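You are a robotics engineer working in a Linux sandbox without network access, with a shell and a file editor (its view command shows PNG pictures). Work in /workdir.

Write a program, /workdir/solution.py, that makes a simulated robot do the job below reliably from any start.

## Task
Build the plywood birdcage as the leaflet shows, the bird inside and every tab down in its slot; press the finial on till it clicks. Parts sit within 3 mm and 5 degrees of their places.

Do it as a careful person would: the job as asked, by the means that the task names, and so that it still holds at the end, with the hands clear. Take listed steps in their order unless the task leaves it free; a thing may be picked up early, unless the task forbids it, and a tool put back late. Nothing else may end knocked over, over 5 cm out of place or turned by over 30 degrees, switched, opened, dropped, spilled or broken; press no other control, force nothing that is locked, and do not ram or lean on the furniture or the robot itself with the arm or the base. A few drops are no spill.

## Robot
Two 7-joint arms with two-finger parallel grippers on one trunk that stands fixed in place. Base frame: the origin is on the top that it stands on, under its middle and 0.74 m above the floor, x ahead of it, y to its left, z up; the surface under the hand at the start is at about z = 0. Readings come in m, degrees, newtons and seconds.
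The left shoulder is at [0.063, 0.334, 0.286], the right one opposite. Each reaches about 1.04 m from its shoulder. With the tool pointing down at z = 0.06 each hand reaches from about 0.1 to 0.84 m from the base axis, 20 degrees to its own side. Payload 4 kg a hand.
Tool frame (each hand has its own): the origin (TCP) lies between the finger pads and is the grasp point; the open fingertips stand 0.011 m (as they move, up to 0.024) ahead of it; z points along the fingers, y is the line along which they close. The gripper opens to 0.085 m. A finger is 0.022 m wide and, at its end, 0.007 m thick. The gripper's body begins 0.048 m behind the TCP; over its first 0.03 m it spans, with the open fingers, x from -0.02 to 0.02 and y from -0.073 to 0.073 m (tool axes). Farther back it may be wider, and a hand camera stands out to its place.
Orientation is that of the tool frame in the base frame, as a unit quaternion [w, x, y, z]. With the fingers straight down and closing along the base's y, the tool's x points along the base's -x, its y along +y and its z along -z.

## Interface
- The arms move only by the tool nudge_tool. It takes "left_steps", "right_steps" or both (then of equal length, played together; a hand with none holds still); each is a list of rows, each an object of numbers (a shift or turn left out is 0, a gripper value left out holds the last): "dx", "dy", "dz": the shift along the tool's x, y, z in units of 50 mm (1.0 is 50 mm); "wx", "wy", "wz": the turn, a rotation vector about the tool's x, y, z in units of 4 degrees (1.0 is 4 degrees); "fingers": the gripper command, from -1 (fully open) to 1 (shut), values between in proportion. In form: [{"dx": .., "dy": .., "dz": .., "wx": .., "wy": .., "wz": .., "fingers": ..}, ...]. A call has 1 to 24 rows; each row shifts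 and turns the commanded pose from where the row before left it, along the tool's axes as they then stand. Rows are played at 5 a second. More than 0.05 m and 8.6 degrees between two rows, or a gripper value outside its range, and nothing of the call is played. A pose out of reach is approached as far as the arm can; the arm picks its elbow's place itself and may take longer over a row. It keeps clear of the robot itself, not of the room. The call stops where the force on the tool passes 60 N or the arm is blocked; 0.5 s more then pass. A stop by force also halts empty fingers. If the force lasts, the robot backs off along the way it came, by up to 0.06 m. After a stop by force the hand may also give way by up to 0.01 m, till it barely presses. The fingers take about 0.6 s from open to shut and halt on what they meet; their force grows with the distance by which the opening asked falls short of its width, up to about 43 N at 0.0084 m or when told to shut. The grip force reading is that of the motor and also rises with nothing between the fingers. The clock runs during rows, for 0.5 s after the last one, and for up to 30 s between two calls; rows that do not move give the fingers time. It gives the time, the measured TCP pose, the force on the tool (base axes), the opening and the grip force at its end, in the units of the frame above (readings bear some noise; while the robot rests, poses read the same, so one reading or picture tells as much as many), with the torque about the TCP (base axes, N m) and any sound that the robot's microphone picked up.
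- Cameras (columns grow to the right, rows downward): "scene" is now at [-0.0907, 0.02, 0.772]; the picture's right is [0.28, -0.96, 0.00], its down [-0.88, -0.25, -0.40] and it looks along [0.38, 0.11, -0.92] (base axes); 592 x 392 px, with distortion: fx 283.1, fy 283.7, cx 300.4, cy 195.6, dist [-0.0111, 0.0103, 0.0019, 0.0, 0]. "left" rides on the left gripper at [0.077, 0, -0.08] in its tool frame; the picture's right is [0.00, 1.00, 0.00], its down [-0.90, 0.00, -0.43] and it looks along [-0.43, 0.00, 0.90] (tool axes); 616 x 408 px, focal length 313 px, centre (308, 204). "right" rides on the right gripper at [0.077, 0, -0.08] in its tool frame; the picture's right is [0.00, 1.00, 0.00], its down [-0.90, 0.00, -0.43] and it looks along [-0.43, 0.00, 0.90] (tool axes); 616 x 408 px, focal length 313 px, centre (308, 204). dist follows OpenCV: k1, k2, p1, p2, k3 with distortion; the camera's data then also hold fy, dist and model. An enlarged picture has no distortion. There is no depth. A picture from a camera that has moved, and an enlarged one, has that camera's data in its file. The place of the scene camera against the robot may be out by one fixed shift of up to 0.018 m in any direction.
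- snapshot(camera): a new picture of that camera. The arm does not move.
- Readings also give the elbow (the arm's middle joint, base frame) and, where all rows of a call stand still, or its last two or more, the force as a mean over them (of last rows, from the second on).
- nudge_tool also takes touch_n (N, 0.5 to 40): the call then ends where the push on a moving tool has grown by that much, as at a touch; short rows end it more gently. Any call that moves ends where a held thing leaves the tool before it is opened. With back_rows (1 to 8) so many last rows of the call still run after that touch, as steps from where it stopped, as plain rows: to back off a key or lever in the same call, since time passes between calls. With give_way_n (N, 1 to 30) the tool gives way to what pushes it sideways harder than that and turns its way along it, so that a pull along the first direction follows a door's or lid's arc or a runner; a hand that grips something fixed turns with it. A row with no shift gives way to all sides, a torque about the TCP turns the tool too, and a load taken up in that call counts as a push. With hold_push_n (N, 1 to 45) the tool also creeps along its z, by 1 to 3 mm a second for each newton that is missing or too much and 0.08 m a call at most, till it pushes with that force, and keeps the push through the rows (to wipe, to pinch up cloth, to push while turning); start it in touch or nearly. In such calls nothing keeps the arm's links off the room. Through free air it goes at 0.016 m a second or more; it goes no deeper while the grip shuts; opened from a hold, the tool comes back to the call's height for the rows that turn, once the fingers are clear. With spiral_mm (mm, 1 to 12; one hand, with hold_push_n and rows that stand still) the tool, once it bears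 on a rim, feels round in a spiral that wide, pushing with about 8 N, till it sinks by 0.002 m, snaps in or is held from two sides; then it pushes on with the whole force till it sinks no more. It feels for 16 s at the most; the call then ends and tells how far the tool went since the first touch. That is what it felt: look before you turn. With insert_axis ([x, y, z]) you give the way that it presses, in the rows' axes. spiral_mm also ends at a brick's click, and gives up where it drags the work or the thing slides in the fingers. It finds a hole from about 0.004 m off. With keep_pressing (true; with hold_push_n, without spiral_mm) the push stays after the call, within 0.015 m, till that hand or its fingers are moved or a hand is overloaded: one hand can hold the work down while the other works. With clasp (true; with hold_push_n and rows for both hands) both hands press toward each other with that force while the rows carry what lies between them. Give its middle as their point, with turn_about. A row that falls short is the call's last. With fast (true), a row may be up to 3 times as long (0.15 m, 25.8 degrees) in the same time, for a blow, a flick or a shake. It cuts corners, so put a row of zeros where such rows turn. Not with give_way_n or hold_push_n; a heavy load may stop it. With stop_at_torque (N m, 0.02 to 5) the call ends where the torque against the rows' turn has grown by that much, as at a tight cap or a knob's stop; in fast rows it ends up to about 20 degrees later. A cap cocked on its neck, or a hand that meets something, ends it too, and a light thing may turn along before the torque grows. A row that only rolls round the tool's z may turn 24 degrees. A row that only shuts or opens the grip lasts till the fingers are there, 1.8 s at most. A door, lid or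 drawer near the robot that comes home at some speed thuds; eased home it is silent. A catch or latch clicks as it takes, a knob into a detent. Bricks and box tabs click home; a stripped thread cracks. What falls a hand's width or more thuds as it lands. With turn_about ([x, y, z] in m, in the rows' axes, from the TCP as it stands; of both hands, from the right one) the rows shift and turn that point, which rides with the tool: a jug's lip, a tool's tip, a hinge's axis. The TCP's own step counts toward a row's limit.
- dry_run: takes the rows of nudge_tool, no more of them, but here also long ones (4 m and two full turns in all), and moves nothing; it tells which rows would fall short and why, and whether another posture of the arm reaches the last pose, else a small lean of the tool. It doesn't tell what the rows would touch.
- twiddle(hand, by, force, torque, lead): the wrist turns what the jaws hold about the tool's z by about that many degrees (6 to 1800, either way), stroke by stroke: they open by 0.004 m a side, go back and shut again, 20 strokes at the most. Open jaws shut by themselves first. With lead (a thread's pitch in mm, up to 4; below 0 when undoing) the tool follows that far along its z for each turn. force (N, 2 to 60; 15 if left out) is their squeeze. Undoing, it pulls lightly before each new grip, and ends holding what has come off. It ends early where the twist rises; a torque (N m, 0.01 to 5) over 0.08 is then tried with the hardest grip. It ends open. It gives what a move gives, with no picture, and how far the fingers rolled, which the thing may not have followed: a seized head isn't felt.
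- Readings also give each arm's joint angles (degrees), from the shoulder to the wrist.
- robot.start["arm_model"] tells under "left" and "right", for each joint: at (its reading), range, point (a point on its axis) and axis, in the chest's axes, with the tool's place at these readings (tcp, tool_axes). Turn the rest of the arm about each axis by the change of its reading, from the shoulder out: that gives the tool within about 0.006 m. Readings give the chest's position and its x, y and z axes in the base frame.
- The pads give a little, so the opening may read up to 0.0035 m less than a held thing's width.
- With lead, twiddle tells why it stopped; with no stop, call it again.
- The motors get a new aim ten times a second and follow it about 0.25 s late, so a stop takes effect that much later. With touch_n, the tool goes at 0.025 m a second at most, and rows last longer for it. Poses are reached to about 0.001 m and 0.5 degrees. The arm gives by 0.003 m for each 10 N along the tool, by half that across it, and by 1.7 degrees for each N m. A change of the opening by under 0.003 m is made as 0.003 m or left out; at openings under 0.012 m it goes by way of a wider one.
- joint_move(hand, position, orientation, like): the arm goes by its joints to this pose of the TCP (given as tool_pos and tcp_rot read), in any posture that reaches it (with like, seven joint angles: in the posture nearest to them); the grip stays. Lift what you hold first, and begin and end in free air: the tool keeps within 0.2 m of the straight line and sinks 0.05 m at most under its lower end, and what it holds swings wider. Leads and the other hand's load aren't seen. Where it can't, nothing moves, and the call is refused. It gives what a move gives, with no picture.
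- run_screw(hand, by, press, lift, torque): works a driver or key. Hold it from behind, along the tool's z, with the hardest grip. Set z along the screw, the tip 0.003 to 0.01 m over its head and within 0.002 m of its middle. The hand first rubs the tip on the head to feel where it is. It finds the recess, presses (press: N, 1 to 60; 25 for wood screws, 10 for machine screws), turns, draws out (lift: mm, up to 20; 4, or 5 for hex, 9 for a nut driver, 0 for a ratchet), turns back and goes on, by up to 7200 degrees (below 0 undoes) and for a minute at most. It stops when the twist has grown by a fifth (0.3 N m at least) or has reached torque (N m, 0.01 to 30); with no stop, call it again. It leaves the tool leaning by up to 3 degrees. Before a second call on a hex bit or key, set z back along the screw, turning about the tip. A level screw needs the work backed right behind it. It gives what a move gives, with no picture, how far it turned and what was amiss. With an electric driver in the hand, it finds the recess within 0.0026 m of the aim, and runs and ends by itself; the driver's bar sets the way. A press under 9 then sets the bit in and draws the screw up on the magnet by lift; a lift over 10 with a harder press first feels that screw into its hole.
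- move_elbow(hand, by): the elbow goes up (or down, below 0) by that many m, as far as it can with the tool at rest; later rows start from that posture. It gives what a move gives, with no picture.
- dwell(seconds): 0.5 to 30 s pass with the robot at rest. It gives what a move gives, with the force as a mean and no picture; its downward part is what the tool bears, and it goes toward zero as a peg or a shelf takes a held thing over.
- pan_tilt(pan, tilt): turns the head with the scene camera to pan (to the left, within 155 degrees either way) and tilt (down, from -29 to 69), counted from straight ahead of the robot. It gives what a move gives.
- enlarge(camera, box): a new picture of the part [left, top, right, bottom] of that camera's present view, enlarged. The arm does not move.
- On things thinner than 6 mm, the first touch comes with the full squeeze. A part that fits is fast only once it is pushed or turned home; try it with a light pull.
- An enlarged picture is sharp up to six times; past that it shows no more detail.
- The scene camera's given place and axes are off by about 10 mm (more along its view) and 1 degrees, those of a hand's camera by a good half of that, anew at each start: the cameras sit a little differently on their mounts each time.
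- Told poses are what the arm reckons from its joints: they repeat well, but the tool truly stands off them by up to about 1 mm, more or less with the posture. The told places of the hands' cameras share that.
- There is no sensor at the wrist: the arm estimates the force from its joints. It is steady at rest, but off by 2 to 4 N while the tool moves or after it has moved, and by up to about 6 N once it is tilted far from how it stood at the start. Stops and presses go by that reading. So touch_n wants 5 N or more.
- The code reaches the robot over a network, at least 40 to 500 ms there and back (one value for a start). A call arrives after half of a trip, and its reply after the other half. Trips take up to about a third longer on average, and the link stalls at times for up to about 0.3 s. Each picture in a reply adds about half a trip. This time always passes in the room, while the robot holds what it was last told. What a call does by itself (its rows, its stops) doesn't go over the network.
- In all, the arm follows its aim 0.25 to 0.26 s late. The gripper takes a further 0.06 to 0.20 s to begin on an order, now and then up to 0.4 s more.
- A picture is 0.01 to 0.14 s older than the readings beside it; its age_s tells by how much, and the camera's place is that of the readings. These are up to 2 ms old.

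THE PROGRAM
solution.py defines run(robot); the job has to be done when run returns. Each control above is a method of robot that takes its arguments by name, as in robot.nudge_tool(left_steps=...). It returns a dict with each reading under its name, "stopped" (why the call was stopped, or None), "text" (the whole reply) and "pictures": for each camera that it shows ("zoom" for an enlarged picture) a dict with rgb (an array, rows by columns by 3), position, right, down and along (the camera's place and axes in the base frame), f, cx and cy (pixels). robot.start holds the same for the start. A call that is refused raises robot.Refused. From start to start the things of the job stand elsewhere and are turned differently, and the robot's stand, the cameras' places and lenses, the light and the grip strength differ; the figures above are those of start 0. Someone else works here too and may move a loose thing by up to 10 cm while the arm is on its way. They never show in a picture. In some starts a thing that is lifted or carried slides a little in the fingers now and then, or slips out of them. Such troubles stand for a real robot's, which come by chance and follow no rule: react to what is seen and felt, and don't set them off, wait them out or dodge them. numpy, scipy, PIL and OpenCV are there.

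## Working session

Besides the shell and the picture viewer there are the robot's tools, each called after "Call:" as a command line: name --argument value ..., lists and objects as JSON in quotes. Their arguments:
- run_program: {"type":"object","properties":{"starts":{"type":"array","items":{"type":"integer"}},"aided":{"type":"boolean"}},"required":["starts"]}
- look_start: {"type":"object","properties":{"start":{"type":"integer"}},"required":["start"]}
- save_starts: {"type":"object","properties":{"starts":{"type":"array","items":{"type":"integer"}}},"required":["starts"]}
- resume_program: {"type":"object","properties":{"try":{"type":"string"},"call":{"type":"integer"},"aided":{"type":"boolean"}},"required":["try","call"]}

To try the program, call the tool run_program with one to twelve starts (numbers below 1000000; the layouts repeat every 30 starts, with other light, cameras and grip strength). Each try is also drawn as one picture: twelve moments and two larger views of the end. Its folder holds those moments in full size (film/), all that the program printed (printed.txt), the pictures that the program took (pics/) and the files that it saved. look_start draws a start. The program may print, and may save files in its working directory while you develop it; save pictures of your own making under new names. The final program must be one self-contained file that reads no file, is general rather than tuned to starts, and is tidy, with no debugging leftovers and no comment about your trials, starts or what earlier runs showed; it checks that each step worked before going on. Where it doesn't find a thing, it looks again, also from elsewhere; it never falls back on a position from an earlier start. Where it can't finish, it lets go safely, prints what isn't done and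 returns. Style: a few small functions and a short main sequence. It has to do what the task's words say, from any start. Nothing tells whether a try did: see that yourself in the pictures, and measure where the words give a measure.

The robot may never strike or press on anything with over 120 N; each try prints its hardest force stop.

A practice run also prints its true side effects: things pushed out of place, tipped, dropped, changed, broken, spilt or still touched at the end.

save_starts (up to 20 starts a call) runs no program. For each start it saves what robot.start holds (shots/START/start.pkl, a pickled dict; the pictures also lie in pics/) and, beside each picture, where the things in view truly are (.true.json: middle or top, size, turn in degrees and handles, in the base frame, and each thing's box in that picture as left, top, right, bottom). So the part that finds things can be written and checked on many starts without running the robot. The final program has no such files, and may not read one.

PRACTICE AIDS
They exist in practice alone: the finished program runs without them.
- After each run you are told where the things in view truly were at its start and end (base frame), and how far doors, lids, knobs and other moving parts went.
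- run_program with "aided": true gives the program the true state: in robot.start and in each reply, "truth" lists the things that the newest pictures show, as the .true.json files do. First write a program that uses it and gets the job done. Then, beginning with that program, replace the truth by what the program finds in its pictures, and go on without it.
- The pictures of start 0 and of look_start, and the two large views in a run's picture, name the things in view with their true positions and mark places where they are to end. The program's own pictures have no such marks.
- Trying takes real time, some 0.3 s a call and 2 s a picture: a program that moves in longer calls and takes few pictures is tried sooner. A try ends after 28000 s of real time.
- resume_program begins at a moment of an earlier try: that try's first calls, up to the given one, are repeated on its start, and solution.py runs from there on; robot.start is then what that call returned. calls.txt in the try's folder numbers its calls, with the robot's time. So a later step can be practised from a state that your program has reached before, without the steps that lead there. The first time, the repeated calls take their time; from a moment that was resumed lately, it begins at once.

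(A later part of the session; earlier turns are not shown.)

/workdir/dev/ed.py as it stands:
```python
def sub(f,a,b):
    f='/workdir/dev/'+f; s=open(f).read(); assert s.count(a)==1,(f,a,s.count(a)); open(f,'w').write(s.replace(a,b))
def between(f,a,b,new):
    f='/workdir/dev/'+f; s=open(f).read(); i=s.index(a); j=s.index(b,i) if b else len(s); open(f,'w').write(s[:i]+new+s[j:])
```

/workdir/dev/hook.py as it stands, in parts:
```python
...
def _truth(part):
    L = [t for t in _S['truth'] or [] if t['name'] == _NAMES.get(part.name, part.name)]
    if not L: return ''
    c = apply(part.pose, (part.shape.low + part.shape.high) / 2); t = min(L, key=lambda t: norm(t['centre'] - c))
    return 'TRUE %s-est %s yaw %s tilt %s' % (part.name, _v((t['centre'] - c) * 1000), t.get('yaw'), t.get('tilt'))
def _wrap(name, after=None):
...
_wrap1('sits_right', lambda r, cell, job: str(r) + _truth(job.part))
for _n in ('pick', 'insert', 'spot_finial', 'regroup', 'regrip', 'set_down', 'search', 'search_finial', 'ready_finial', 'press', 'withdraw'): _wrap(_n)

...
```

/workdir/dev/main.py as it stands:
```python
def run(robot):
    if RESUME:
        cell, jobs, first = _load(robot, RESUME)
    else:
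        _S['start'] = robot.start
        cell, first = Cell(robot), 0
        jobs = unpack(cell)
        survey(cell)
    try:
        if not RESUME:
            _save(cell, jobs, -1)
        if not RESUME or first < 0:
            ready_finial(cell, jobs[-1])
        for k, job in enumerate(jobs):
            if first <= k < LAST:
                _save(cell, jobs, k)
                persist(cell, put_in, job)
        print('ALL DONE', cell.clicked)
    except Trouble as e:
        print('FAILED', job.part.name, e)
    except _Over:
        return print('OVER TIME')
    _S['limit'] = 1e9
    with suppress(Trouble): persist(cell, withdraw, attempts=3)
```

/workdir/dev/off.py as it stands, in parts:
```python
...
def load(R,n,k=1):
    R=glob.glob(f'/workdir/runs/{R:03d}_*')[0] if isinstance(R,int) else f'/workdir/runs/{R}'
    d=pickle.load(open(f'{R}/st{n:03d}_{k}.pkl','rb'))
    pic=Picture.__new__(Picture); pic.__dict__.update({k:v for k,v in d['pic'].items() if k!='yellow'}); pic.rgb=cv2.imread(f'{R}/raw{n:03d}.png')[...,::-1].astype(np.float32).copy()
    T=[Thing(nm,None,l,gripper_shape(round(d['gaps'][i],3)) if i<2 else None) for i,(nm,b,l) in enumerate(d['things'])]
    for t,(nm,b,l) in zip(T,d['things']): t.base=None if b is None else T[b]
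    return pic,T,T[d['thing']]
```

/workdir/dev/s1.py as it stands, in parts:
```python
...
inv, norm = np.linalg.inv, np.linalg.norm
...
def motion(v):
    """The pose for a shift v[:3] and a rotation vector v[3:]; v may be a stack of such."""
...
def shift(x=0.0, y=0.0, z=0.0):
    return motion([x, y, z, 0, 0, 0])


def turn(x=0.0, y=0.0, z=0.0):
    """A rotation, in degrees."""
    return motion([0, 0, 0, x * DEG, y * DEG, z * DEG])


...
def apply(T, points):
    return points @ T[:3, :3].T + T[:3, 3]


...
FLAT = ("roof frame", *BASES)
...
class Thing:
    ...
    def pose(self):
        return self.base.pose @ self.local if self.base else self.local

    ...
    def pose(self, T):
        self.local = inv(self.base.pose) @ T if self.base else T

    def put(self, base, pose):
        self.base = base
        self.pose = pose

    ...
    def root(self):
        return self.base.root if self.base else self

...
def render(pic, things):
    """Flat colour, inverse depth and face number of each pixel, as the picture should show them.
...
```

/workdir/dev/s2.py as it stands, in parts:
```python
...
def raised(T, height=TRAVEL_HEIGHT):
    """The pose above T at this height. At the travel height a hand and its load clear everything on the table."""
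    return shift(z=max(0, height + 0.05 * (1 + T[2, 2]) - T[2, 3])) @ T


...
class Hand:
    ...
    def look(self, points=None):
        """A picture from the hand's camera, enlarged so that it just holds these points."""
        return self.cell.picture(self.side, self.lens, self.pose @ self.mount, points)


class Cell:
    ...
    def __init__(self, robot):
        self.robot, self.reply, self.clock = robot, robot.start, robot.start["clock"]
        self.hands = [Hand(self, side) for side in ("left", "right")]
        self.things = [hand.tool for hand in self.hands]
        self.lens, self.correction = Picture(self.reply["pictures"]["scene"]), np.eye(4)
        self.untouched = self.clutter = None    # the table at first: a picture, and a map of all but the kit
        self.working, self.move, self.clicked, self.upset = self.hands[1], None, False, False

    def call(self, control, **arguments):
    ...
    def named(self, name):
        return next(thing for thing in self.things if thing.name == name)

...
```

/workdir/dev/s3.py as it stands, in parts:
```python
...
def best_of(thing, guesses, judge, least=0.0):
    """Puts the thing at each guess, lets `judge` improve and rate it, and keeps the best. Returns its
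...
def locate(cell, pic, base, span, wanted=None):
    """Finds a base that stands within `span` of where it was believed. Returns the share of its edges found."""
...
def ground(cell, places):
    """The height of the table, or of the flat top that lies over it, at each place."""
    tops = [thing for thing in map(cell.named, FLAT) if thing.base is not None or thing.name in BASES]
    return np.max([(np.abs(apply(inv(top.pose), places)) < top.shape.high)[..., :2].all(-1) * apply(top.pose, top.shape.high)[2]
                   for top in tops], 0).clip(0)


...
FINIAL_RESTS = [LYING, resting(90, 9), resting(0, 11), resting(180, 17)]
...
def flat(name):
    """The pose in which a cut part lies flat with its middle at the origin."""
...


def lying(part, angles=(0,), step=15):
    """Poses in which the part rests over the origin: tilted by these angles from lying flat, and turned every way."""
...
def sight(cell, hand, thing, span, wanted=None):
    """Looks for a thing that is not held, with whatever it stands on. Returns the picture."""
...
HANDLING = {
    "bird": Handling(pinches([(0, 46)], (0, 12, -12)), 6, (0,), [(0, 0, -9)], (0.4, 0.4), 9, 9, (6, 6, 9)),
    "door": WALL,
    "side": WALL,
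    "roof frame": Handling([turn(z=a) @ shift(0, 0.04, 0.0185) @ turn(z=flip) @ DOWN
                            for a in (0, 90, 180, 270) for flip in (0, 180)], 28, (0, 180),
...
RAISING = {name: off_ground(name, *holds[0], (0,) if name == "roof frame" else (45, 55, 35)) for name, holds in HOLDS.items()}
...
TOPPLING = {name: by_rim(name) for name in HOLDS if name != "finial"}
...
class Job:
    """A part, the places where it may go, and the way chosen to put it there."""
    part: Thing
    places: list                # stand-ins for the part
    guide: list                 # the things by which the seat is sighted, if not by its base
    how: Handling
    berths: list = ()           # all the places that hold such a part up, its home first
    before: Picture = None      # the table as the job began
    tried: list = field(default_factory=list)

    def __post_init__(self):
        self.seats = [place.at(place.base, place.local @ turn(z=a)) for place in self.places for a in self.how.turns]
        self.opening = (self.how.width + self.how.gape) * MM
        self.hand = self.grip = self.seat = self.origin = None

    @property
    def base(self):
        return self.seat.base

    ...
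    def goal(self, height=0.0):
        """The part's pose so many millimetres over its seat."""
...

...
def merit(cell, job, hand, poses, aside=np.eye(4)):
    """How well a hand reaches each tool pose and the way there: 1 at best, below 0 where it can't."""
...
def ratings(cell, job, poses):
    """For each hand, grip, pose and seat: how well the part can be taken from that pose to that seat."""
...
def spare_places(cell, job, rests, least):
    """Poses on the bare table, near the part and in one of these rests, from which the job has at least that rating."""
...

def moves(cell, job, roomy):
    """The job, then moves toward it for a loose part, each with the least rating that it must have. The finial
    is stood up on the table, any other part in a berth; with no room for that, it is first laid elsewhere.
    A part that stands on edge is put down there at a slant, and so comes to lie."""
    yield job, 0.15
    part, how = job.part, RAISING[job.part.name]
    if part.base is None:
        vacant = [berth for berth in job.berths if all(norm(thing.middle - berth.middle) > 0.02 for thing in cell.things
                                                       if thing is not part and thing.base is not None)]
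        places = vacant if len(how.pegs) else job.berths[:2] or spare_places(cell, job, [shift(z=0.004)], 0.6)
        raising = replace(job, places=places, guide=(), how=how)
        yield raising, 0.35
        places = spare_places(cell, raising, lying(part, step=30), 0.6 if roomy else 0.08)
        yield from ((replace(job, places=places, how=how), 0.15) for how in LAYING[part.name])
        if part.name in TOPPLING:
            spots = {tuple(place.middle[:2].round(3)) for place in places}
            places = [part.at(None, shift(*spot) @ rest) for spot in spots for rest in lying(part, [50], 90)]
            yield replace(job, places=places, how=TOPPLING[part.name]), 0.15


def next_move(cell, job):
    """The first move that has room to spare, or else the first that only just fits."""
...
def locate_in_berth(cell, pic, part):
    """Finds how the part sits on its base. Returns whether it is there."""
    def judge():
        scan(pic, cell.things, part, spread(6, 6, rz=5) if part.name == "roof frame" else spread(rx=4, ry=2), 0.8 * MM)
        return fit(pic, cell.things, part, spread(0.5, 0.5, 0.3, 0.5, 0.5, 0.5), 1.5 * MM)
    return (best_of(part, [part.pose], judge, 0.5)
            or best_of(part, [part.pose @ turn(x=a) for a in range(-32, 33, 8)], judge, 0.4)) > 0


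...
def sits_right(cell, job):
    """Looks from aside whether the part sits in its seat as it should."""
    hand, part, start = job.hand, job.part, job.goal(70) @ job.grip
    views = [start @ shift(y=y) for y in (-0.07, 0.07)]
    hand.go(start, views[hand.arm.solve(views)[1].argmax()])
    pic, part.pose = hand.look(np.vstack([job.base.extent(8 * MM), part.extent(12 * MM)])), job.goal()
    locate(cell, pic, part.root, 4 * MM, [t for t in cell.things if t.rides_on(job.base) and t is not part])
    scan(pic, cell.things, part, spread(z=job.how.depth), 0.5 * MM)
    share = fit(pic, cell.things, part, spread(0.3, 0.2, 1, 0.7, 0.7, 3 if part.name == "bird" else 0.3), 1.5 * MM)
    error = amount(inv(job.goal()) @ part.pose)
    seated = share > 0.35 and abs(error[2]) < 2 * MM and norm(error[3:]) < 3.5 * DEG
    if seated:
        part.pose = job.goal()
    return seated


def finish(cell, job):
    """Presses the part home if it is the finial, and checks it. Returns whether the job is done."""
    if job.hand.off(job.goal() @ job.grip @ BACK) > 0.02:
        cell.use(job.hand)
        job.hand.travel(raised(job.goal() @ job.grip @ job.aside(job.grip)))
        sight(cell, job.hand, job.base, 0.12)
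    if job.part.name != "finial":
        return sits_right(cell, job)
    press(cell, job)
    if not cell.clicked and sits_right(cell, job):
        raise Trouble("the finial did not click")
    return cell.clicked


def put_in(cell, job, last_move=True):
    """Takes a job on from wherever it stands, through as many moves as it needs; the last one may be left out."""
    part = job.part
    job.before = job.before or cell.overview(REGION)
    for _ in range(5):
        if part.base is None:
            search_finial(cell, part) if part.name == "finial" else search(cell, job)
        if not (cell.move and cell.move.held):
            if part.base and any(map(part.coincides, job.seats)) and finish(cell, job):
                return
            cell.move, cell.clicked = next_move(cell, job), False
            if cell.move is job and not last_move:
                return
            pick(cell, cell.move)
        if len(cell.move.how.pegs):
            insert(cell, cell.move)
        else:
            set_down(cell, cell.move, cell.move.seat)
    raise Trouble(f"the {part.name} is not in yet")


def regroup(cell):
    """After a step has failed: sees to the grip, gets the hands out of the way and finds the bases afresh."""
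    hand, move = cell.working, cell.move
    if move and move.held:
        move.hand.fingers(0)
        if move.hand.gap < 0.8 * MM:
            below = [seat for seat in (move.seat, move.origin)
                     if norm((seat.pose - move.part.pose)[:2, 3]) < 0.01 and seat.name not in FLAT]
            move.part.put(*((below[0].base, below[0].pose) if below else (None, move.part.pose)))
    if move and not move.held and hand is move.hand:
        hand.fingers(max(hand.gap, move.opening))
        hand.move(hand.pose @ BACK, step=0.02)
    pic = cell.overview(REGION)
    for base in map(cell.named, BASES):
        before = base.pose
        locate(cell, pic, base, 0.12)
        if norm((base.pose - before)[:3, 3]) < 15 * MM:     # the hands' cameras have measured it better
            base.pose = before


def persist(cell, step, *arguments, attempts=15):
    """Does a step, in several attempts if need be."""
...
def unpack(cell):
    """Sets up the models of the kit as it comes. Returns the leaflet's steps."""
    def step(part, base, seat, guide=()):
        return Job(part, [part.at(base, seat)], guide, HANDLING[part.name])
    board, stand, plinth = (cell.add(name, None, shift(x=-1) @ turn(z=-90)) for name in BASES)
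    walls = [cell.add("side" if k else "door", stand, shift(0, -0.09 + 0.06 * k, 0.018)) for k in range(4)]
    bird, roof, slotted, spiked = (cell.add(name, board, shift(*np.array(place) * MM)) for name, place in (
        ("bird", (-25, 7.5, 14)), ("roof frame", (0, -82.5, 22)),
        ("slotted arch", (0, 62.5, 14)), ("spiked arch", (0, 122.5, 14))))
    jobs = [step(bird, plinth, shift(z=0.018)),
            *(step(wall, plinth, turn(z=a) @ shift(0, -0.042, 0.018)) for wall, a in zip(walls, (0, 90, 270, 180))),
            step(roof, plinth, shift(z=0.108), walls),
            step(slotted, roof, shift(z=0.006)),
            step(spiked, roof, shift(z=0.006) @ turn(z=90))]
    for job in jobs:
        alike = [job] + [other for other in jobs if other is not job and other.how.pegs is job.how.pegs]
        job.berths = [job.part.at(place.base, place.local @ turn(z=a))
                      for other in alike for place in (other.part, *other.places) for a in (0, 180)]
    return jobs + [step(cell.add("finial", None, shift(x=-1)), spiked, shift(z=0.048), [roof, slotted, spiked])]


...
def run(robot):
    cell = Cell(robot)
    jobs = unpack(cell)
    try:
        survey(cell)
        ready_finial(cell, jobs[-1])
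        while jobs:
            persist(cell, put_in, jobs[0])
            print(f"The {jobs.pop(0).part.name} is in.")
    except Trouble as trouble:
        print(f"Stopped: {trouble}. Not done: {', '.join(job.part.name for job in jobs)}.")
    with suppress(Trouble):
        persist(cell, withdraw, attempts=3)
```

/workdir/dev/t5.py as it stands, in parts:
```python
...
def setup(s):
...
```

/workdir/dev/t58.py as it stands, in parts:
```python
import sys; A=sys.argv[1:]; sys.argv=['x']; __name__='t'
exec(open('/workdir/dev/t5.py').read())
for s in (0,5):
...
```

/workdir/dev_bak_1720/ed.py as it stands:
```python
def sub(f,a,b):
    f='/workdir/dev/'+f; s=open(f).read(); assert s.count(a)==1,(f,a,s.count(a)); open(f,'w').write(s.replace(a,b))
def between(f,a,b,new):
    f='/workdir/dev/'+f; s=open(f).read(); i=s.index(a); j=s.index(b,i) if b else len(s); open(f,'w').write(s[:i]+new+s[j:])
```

```bash
cd /workdir; cat > dev/t59.py <<'EOF'
# planner coverage for fallen parts
import sys; A=sys.argv[1:]; sys.argv=['x']; __name__='t'
exec(open('/workdir/dev/t5.py').read())
def kind(m): return 'job' if m.how is HANDLING[m.part.name] else 'raise' if m.how is RAISING[m.part.name] else 'topple' if m.how is TOPPLING.get(m.part.name) else 'lay'
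def sample_pose(cell,job,rng,home):
    part=job.part; seat=job.places[0].middle
    for _ in range(400):
        p=home[:2]+(seat-home)[:2]*rng.uniform(0,1)+rng.normal(0,.05,2)
        L=lying(part,step=5); T=shift(*p)@L[rng.integers(len(L))]
        pts=apply(T,part.shape.point[::3]); g=ground(cell,pts); c=apply(T,(part.shape.low+part.shape.high)/2); gaps=pts[:,2]-g; x,y,_=(pts-c).T
        r=linprog([1,0,0],np.c_[-np.ones(len(x)),-y,x],gaps,bounds=[(-1,1),(-.5,.5),(-.5,.5)])
        if not r.success or abs(r.x[1:]).max()>.49: continue
        T=shift(*c)@motion([0,0,*r.x,0])@shift(*-c)@T; pts=apply(T,part.shape.point[::3])
        d=[t.shape.tree.query(apply(inv(t.pose),pts))[0].min() for t in cell.things[2:] if t is not part and t.name not in FLAT]
        inside=(np.abs(apply(inv(cell.named('plinth').pose),c))[:2]<.04).all()
        if min(d)>.003 and cell.clutter(pts[:,:2]).max()<0 and not (inside and part.name not in('bird','door')) and norm(pts[:,:2],axis=1).min()>.07: return T
if __name__=='t' and A:
  for s in range(int(A[0]),int(A[1]),int(A[2])):
    rng=np.random.default_rng(s); cell,jobs,T=setup(s); o=[]
    cell.named('finial').put(None,shift(*T['finial']['centre'][:2])@FINIAL_RESTS[2])
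    for k,job in enumerate(jobs):
        home=job.part.middle; P=sample_pose(cell,job,rng,home); t0=time.time()
        if P is not None and (k not in (2,3)):
            job.part.put(None,P)
            try: m=next_move(cell,job); r=kind(m)[:3]
            except Trouble: r='XXX'; pickle.dump(dict(s=s,k=k,P=P,things=[(cell.things.index(t.base) if t.base else None,t.local) for t in cell.things]),open(f'/tmp/x_{s}_{k}.pkl','wb'))
            o.append('%s:%s(%.0f)'%(job.part.name[:2],r,time.time()-t0))
        job.seat=job.seats[0]; job.part.put(job.base,job.goal())
    print(s,*o,flush=True)
EOF
export OMP_NUM_THREADS=1 OPENBLAS_NUM_THREADS=1; (timeout 400 python dev/t59.py 0 30 2 > /tmp/a.txt 2>&1 &) ; timeout 400 python dev/t59.py 1 30 2 > /tmp/b.txt 2>&1; sleep 5; cat /tmp/a.txt /tmp/b.txt
```

```text
0 bi:lay(6) do:lay(7) si:lay(8) ro:job(0) sl:rai(1) sp:lay(5) fi:lay(4)
2 bi:rai(0) do:lay(7) si:rai(2) ro:lay(5) sl:rai(1) sp:rai(1) fi:lay(5)
4 bi:lay(5) do:lay(9) si:lay(10) ro:job(0) sl:lay(6) sp:rai(0) fi:lay(23)
6 bi:lay(6) do:lay(8) si:lay(13) ro:job(1) sl:lay(10) sp:lay(8) fi:lay(4)
8 bi:lay(6) do:rai(3) si:lay(11) ro:job(0) sl:rai(1) sp:rai(59) fi:lay(19)
10 bi:lay(6) do:lay(10) si:rai(3) ro:job(1) sl:lay(6) sp:lay(6) fi:lay(3)
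12 bi:lay(7) do:lay(8) si:lay(12) ro:job(1) sl:rai(1) sp:lay(6) fi:rai(2)
14 bi:lay(5) do:rai(1) si:rai(2) ro:job(0) sl:lay(5) sp:rai(1) fi:rai(3)
16 bi:rai(0) do:lay(8) si:rai(2) ro:job(0) sl:rai(1) sp:rai(1) fi:lay(4)
18 bi:lay(6) do:lay(8) si:rai(2) ro:job(0) sl:rai(1) sp:lay(6) fi:lay(6)
1 bi:lay(6) do:rai(1) si:lay(13) ro:job(0) sl:rai(1) sp:rai(1) fi:rai(2)
3 bi:lay(4) do:rai(1) si:lay(8) ro:job(1) sl:rai(1) sp:rai(1) fi:lay(4)
5 bi:lay(6) do:XXX(11) si:rai(2) ro:job(1) sl:rai(1) sp:lay(53) fi:rai(2)
7 bi:rai(1) do:lay(8) si:lay(8) ro:job(1) sl:rai(1) sp:lay(5) fi:rai(1)
9 bi:rai(1) do:rai(1) si:lay(12) ro:job(0) sl:lay(5) sp:lay(49) fi:rai(3)
11 bi:lay(7) do:lay(9) si:rai(1) ro:job(1) sl:lay(5) sp:lay(8) fi:lay(7)
13 bi:lay(4) do:rai(0) si:rai(1) ro:job(0) sl:rai(1) sp:rai(1) fi:rai(1)
15 bi:rai(0) do:lay(7) si:rai(2) ro:job(1) sl:lay(6) sp:rai(1) fi:lay(5)
17 bi:rai(1) do:lay(8) si:rai(2) ro:job(0) sl:lay(4) sp:lay(9) fi:lay(5)
19 bi:rai(1) do:lay(7) si:lay(10) ro:job(1) sl:rai(1) sp:lay(4) fi:lay(3)
21 bi:lay(5) do:lay(6) si:rai(2) ro:job(1) sl:rai(0) sp:lay(8) fi:rai(4)
```

```bash
cd /workdir; cat > dev/t60.py <<'EOF'
import sys; B=sys.argv[1:]; sys.argv=['x']
exec(open('/workdir/dev/t59.py').read())
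np.set_printoptions(linewidth=200,suppress=True,precision=2)
for f in glob.glob('/tmp/x_*.pkl'):
    d=pickle.load(open(f,'rb')); cell,jobs,T=setup(d['s']); job=jobs[d['k']]
    for t,(b,l) in list(zip(cell.things,d['things']))[2:]: t.base,t.local=None if b is None else cell.things[b],l
    print(f,job.part.middle,(job.part.pose@inv(flat(job.part.name)))[:3,2],[(t.name,round(1000*t.shape.tree.query(apply(inv(t.pose),apply(job.part.pose,job.part.shape.point)))[0].min())) for t in cell.things[2:]])
    for move,least in moves(cell,job,False):
        take=np.array([[merit(cell,move,h,[job.part.pose@g])[0] for g in move.how.grips] for h in cell.hands])
        print(len(move.seats),'take',take.max(1).round(2),'all',ratings(cell,move,[job.part.pose]).max(initial=0).round(2))
    pic=cell.lens; c=render(pic,cell.things[2:])[0]; cv2.imwrite('/tmp/m.png',cv2.resize(c[60:330,120:480,::-1],None,fx=2.5,fy=2.5))
EOF
python dev/t60.py
```

```text
/tmp/x_5_1.pkl [0.15 0.26 0.02] [-0.23  0.09  0.97] [('board', 289), ('stand', 1), ('plinth', 134), ('door', 0), ('side', 16), ('side', 76), ('side', 136), ('bird', 173), ('roof frame', 300), ('slotted arch', 311), ('spiked arch', 326), ('finial', 191)]
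2 take [-2.68 -2.68] all 0.0
10 take [-0.1 -0.1] all 0.0
78 take [-0.9 -0.9] all 0.0
78 take [-13.73 -13.73] all 0.0
160 take [-2.32 -2.32] all 0.0[ WARN:0@5.361] global loadsave.cpp:1063 imwrite_ Unsupported depth image for selected encoder is fallbacked to CV_8U.
```

View /tmp/m.png

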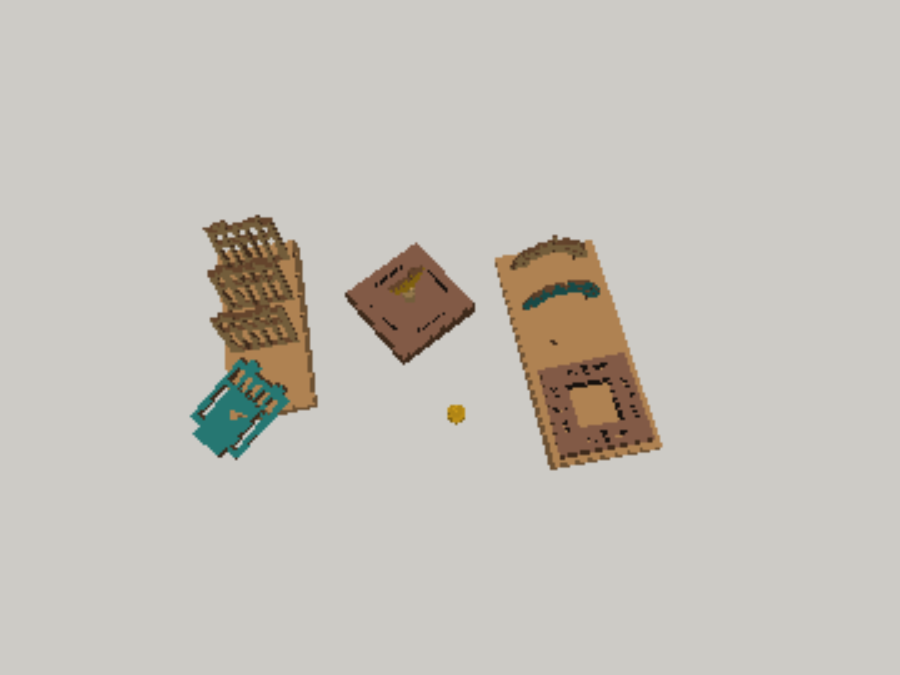

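```bash
cd /workdir; cat > /tmp/e12.py <<'EOF'
exec(open('/workdir/dev/ed.py').read())
sub('s3.py','''    before: Picture = None      # the table as the job began
''','''    after: list = ()            # the earlier steps, from the one whose part a fall of this one may upset
    before: Picture = None      # the table as the job began
''')
sub('s3.py','''def moves(cell, job, roomy):''','''def vacant(cell, berths):
    """The berths in which no part stands."""
    return [berth for berth in berths
            if all(norm(thing.middle - berth.middle) > 0.02 for thing in cell.things if thing.base is not None)]


def moves(cell, job, roomy):''')
sub('s3.py','''        vacant = [berth for berth in job.berths if all(norm(thing.middle - berth.middle) > 0.02 for thing in cell.things
                                                       if thing is not part and thing.base is not None)]
        places = vacant if len(how.pegs) else job.berths[:2] or spare_places(cell, job, [shift(z=0.004)], 0.6)
''','''        places = vacant(cell, job.berths) if len(how.pegs) else job.berths[:2] or spare_places(cell, job, [shift(z=0.004)], 0.6)
''')
sub('s3.py','''    return (best_of(part, [part.pose], judge, 0.5)
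            or best_of(part, [part.pose @ turn(x=a) for a in range(-32, 33, 8)], judge, 0.4)) > 0
''','''    sways = [turn(z=a) for a in range(0, 360, 6)] if part.name == "bird" else [turn(x=a) for a in range(-32, 33, 8)]
    return (best_of(part, [part.pose], judge, 0.5) or best_of(part, [part.pose @ T for T in sways], judge, 0.4)) > 0
''')
sub('s3.py','hand, part, start = job.hand, job.part, job.goal(70) @ job.grip','hand, part, start = job.hand, job.part, raised(job.goal(70) @ job.grip, 0.16)')
sub('s3.py','''        sight(cell, job.hand, job.base, 0.12)
    if job.part.name != "finial":''','''        locate(cell, job.hand.look(), job.base.root, 0.12)
    if job.part.name != "finial":''')
sub('s3.py','''def put_in(cell, job, last_move=True):
    """Takes a job on from wherever it stands, through as many moves as it needs; the last one may be left out."""
''','''def repairs(cell, job):
    """After a setback, looks whether the bird between the walls, or the first arch under the second, still sits right.
    Returns the steps that put it right: what was built round it goes back to where it came from, and then in again."""
    cell.shaken = False
    if not job.after or finish(cell, job.after[0]):
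        return []
    built = [step for step in (job, *job.after[:0:-1]) if step.part.root.name == "plinth"]
    homes = [berth for berth in vacant(cell, job.berths[::2]) if berth.base is job.berths[0].base]
    again, job.after = job.after, ()
    return [Job(step.part, [home], (), step.how, step.berths) for step, home in zip(built, homes)] + again


def put_in(cell, job, last_move=True):
    """Takes a job on from wherever it stands, through as many moves as it needs; the last one may be left out.
    Returns the steps that have to be done first, if there are any."""
''')
sub('s3.py','''            if part.base and any(map(part.coincides, job.seats)) and finish(cell, job):
                return
            cell.move, cell.clicked = next_move(cell, job), False
            if cell.move is job and not last_move:
                return
''','''            first = repairs(cell, job) if part.base and cell.shaken else []
            if first or part.base and any(map(part.coincides, job.seats)) and finish(cell, job):
                return first
            cell.move, cell.clicked = next_move(cell, job), False
            if cell.move is job and not last_move:
                return []
''')
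sub('s3.py','''    hand, move = cell.working, cell.move
    if move and move.held:''','''    hand, move, cell.shaken = cell.working, cell.move, True
    if move and move.held:''')
sub('s2.py','''        self.working, self.move, self.clicked, self.upset = self.hands[1], None, False, False
''','''        self.working, self.move, self.clicked = self.hands[1], None, False
        self.upset = self.shaken = False        # after a setback, till the bases and till the cage have been looked at
''')
sub('s3.py','''    for job in jobs:
        alike = [job] + [other for other in jobs if other is not job and other.how.pegs is job.how.pegs]
''','''    for k, job in enumerate(jobs):
        job.after = jobs[:k] if job.part in walls else [jobs[k - 1]] if job.part is spiked else ()
        alike = [job] + [other for other in jobs if other is not job and other.how.pegs is job.how.pegs]
''')
sub('s3.py','''            persist(cell, put_in, jobs[0])
            print(f"The {jobs.pop(0).part.name} is in.")
''','''            first = persist(cell, put_in, jobs[0])
            jobs = first + jobs if first else jobs[1:]
        print("The birdcage is built.")
''')
sub('hook.py',"for _n in ('pick',","_wrap('repairs', lambda r, cell, job: str([j.part.name for j in r]) + (_truth(job.after[0].part) if job.after else ''))\nfor _n in ('pick',")
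EOF
python /tmp/e12.py; grep -n "def put_in" -A24 dev/s3.py
```

```text
872:def put_in(cell, job, last_move=True):
873-    """Takes a job on from wherever it stands, through as many moves as it needs; the last one may be left out.
874-    Returns the steps that have to be done first, if there are any."""
875-    part = job.part
876-    job.before = job.before or cell.overview(REGION)
877-    for _ in range(5):
878-        if part.base is None:
879-            search_finial(cell, part) if part.name == "finial" else search(cell, job)
880-        if not (cell.move and cell.move.held):
881-            first = repairs(cell, job) if part.base and cell.shaken else []
882-            if first or part.base and any(map(part.coincides, job.seats)) and finish(cell, job):
883-                return first
884-            cell.move, cell.clicked = next_move(cell, job), False
885-            if cell.move is job and not last_move:
886-                return []
887-            pick(cell, cell.move)
888-        if len(cell.move.how.pegs):
889-            insert(cell, cell.move)
890-        else:
891-            set_down(cell, cell.move, cell.move.seat)
892-    raise Trouble(f"the {part.name} is not in yet")
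893-
894-
895-def regroup(cell):
896-    """After a step has failed: sees to the grip, gets the hands out of the way and finds the bases afresh."""
```

```bash
cd /workdir/dev; wc -l s1.py s2.py s3.py x7.py main.py hook.py; cat x7.py; cat main.py; cat mkx.sh; cat mk.sh
```

```text
  447 s1.py
  218 s2.py
  999 s3.py
   67 x7.py
   26 main.py
  118 hook.py
 1875 total


# drop drills: the fingers are opened on purpose so that the recovery gets exercised
_DRILLS = {
    (0.425, 0.1774): ((1, 2, 3, 4, 5, 6, 7), [('roof frame', 'carry', 0.45), ('slotted arch', 'carry', 0.55), ('spiked arch', 'sight_seat', 0)]),
    (0.4236, 0.1816): ((1, 2, 3, 4, 5, 6, 7), [('roof frame', 'sight_seat', 0), ('slotted arch', 'carry', 0.95), ('spiked arch', 'carry', 0.25)]),
    (0.4323, 0.3293): ((1, 2, 3, 4, 5, 6, 7), [('roof frame', 'carry', 0.85), ('slotted arch', 'sight_seat', 0), ('spiked arch', 'carry', 0.7)]),
    (0.4755, 0.2623): ((1, 2, 3, 4, 5, 6, 7), [('roof frame', 'feel_slide', 0), ('slotted arch', 'carry', 0.25), ('spiked arch', 'carry', 0.95)]),
    (0.5079, 0.3101): ((0, 1, 2, 3, 4), [('bird', 'carry', 0.9), ('door', 'carry', 0.3), ('side', 'carry', 0.95), ('side', 'sight_seat', 0)]),
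    (0.4022, 0.2237): ((0, 1, 2, 3, 4), [('bird', 'carry', 0.45), ('door', 'carry', 0.85), ('side', 'carry', 0.6), ('side', 'feel_slide', 0)]),
    (0.444, 0.3142): ((-1, 1, 2, 3, 4, 5, 6, 7, 8), [('finial', 'carry', 0.5), ('finial', 'sight_seat', 0), ('finial', 'carry', 0.8)]),
    (0.4594, 0.2909): ((-1, 1, 2, 3, 4, 5, 6, 7, 8), [('finial', 'carry', 0.7), ('finial', 'sight_seat', 0), ('finial', 'carry', 0.95)]),
}
_TODO = []
def _due(job, stage):
    return _S.get('armed') and _TODO and _TODO[0][:2] == (job.part.name, stage)
_carry = carry
def carry(cell, job, goal):
    if not _due(job, 'carry'):
        return _carry(cell, job, goal)
    share, hand = _TODO.pop(0)[2], job.hand
    def go(*way, **k):
        del hand.go
        n = max(1, min(len(way) - 1, int(share * len(way))))
        hand.go(*way[:n], within=0.02)
        v = amount(inv(hand.pose) @ way[n]); v = v / max(1, norm(v[:3]) / 0.03, norm(v[3:]) / (6 * DEG)) / spread(50, 50, 50, 4, 4, 4)
        row = dict(zip(("dx", "dy", "dz", "wx", "wy", "wz"), v.tolist()))
        hand.play([dict(row, fingers=float(1 - 2 * job.opening / 0.085)), {k: x * 0.5 for k, x in row.items()}, {'dx': 0}])
        _log('DRILL DROP', job.part.name, _p(job.part.pose)); _S['armed'] = False
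        raise Trouble('drill')
    hand.go = go
    return _carry(cell, job, goal)
def _drop_after(name):
    f = globals()[name]
    def g(*a):
        job = a[-1]
        if name == 'feel_slide' and _due(job, name):
            job.hand.go(job.beside(job.how.clear + 25) @ inv(job.part.local), step=0.02, touch_n=10)
        else:
            r = f(*a)
        if _due(job, name):
            _TODO.pop(0); job.hand.fingers(job.opening + 0.012); _log('DRILL DROP', job.part.name, _p(job.part.pose)); _S['armed'] = False
            job.hand.move(shift(z=0.06) @ job.hand.pose)
            raise Trouble('drill')
        return r
    globals()[name] = g
_drop_after('sight_seat'); _drop_after('feel_slide')
_pick = pick
def pick(cell, job):
    _pick(cell, job)
    if job.part.name == 'finial': _S['armed'] = True

def run(robot):
    _S['start'] = robot.start; _S['limit'] = 1750
    steps, drills = _DRILLS[tuple(robot.start['left_tool_pos'][:2])]; _TODO.extend(drills)
    cell = Cell(robot); jobs = unpack(cell); survey(cell)
    try:
        for k in steps:
            _save(cell, jobs, k); _S['armed'] = True
            ready_finial(cell, jobs[-1]) if k < 0 else persist(cell, put_in, jobs[k])
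        print('ALL DONE', cell.clicked, _TODO)
    except Trouble as e:
        print('FAILED', jobs[k].part.name, e)
    except _Over:
        return print('OVER TIME')
    _S['limit'] = 1e9
    with suppress(Trouble): persist(cell, withdraw, attempts=3)


def run(robot):
    if RESUME:
        cell, jobs, first = _load(robot, RESUME)
    else:
        _S['start'] = robot.start
        cell, first = Cell(robot), 0
        jobs = unpack(cell)
        survey(cell)
    try:
        if not RESUME:
            _save(cell, jobs, -1)
        if not RESUME or first < 0:
            ready_finial(cell, jobs[-1])
            if first <= k < LAST:
                _save(cell, jobs, k)
                persist(cell, put_in, job)
        print('ALL DONE', cell.clicked)
    except Trouble as e:
        print('FAILED', job.part.name, e)
    except _Over:
        return print('OVER TIME')
    _S['limit'] = 1e9
    with suppress(Trouble): persist(cell, withdraw, attempts=3)
#!/bin/bash
cd /workdir; cat dev/s1.py dev/s2.py dev/s3.py dev/hook.py dev/$1.py > solution.py; echo "RESUME = '/workdir/$2'" >> solution.py; python3 -m py_compile solution.py
#!/bin/bash
# usage: mk.sh [resume pickle] [last]
cd /workdir; cat dev/s1.py dev/s2.py dev/s3.py dev/hook.py dev/main.py > solution.py
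if [ -n "$1" ] && [ "$1" != "-" ]; then echo "RESUME = '/workdir/$1'" >> solution.py; else echo "RESUME = None" >> solution.py; fi
echo "LAST = ${2:-9}" >> solution.py; python3 -m py_compile solution.py
```

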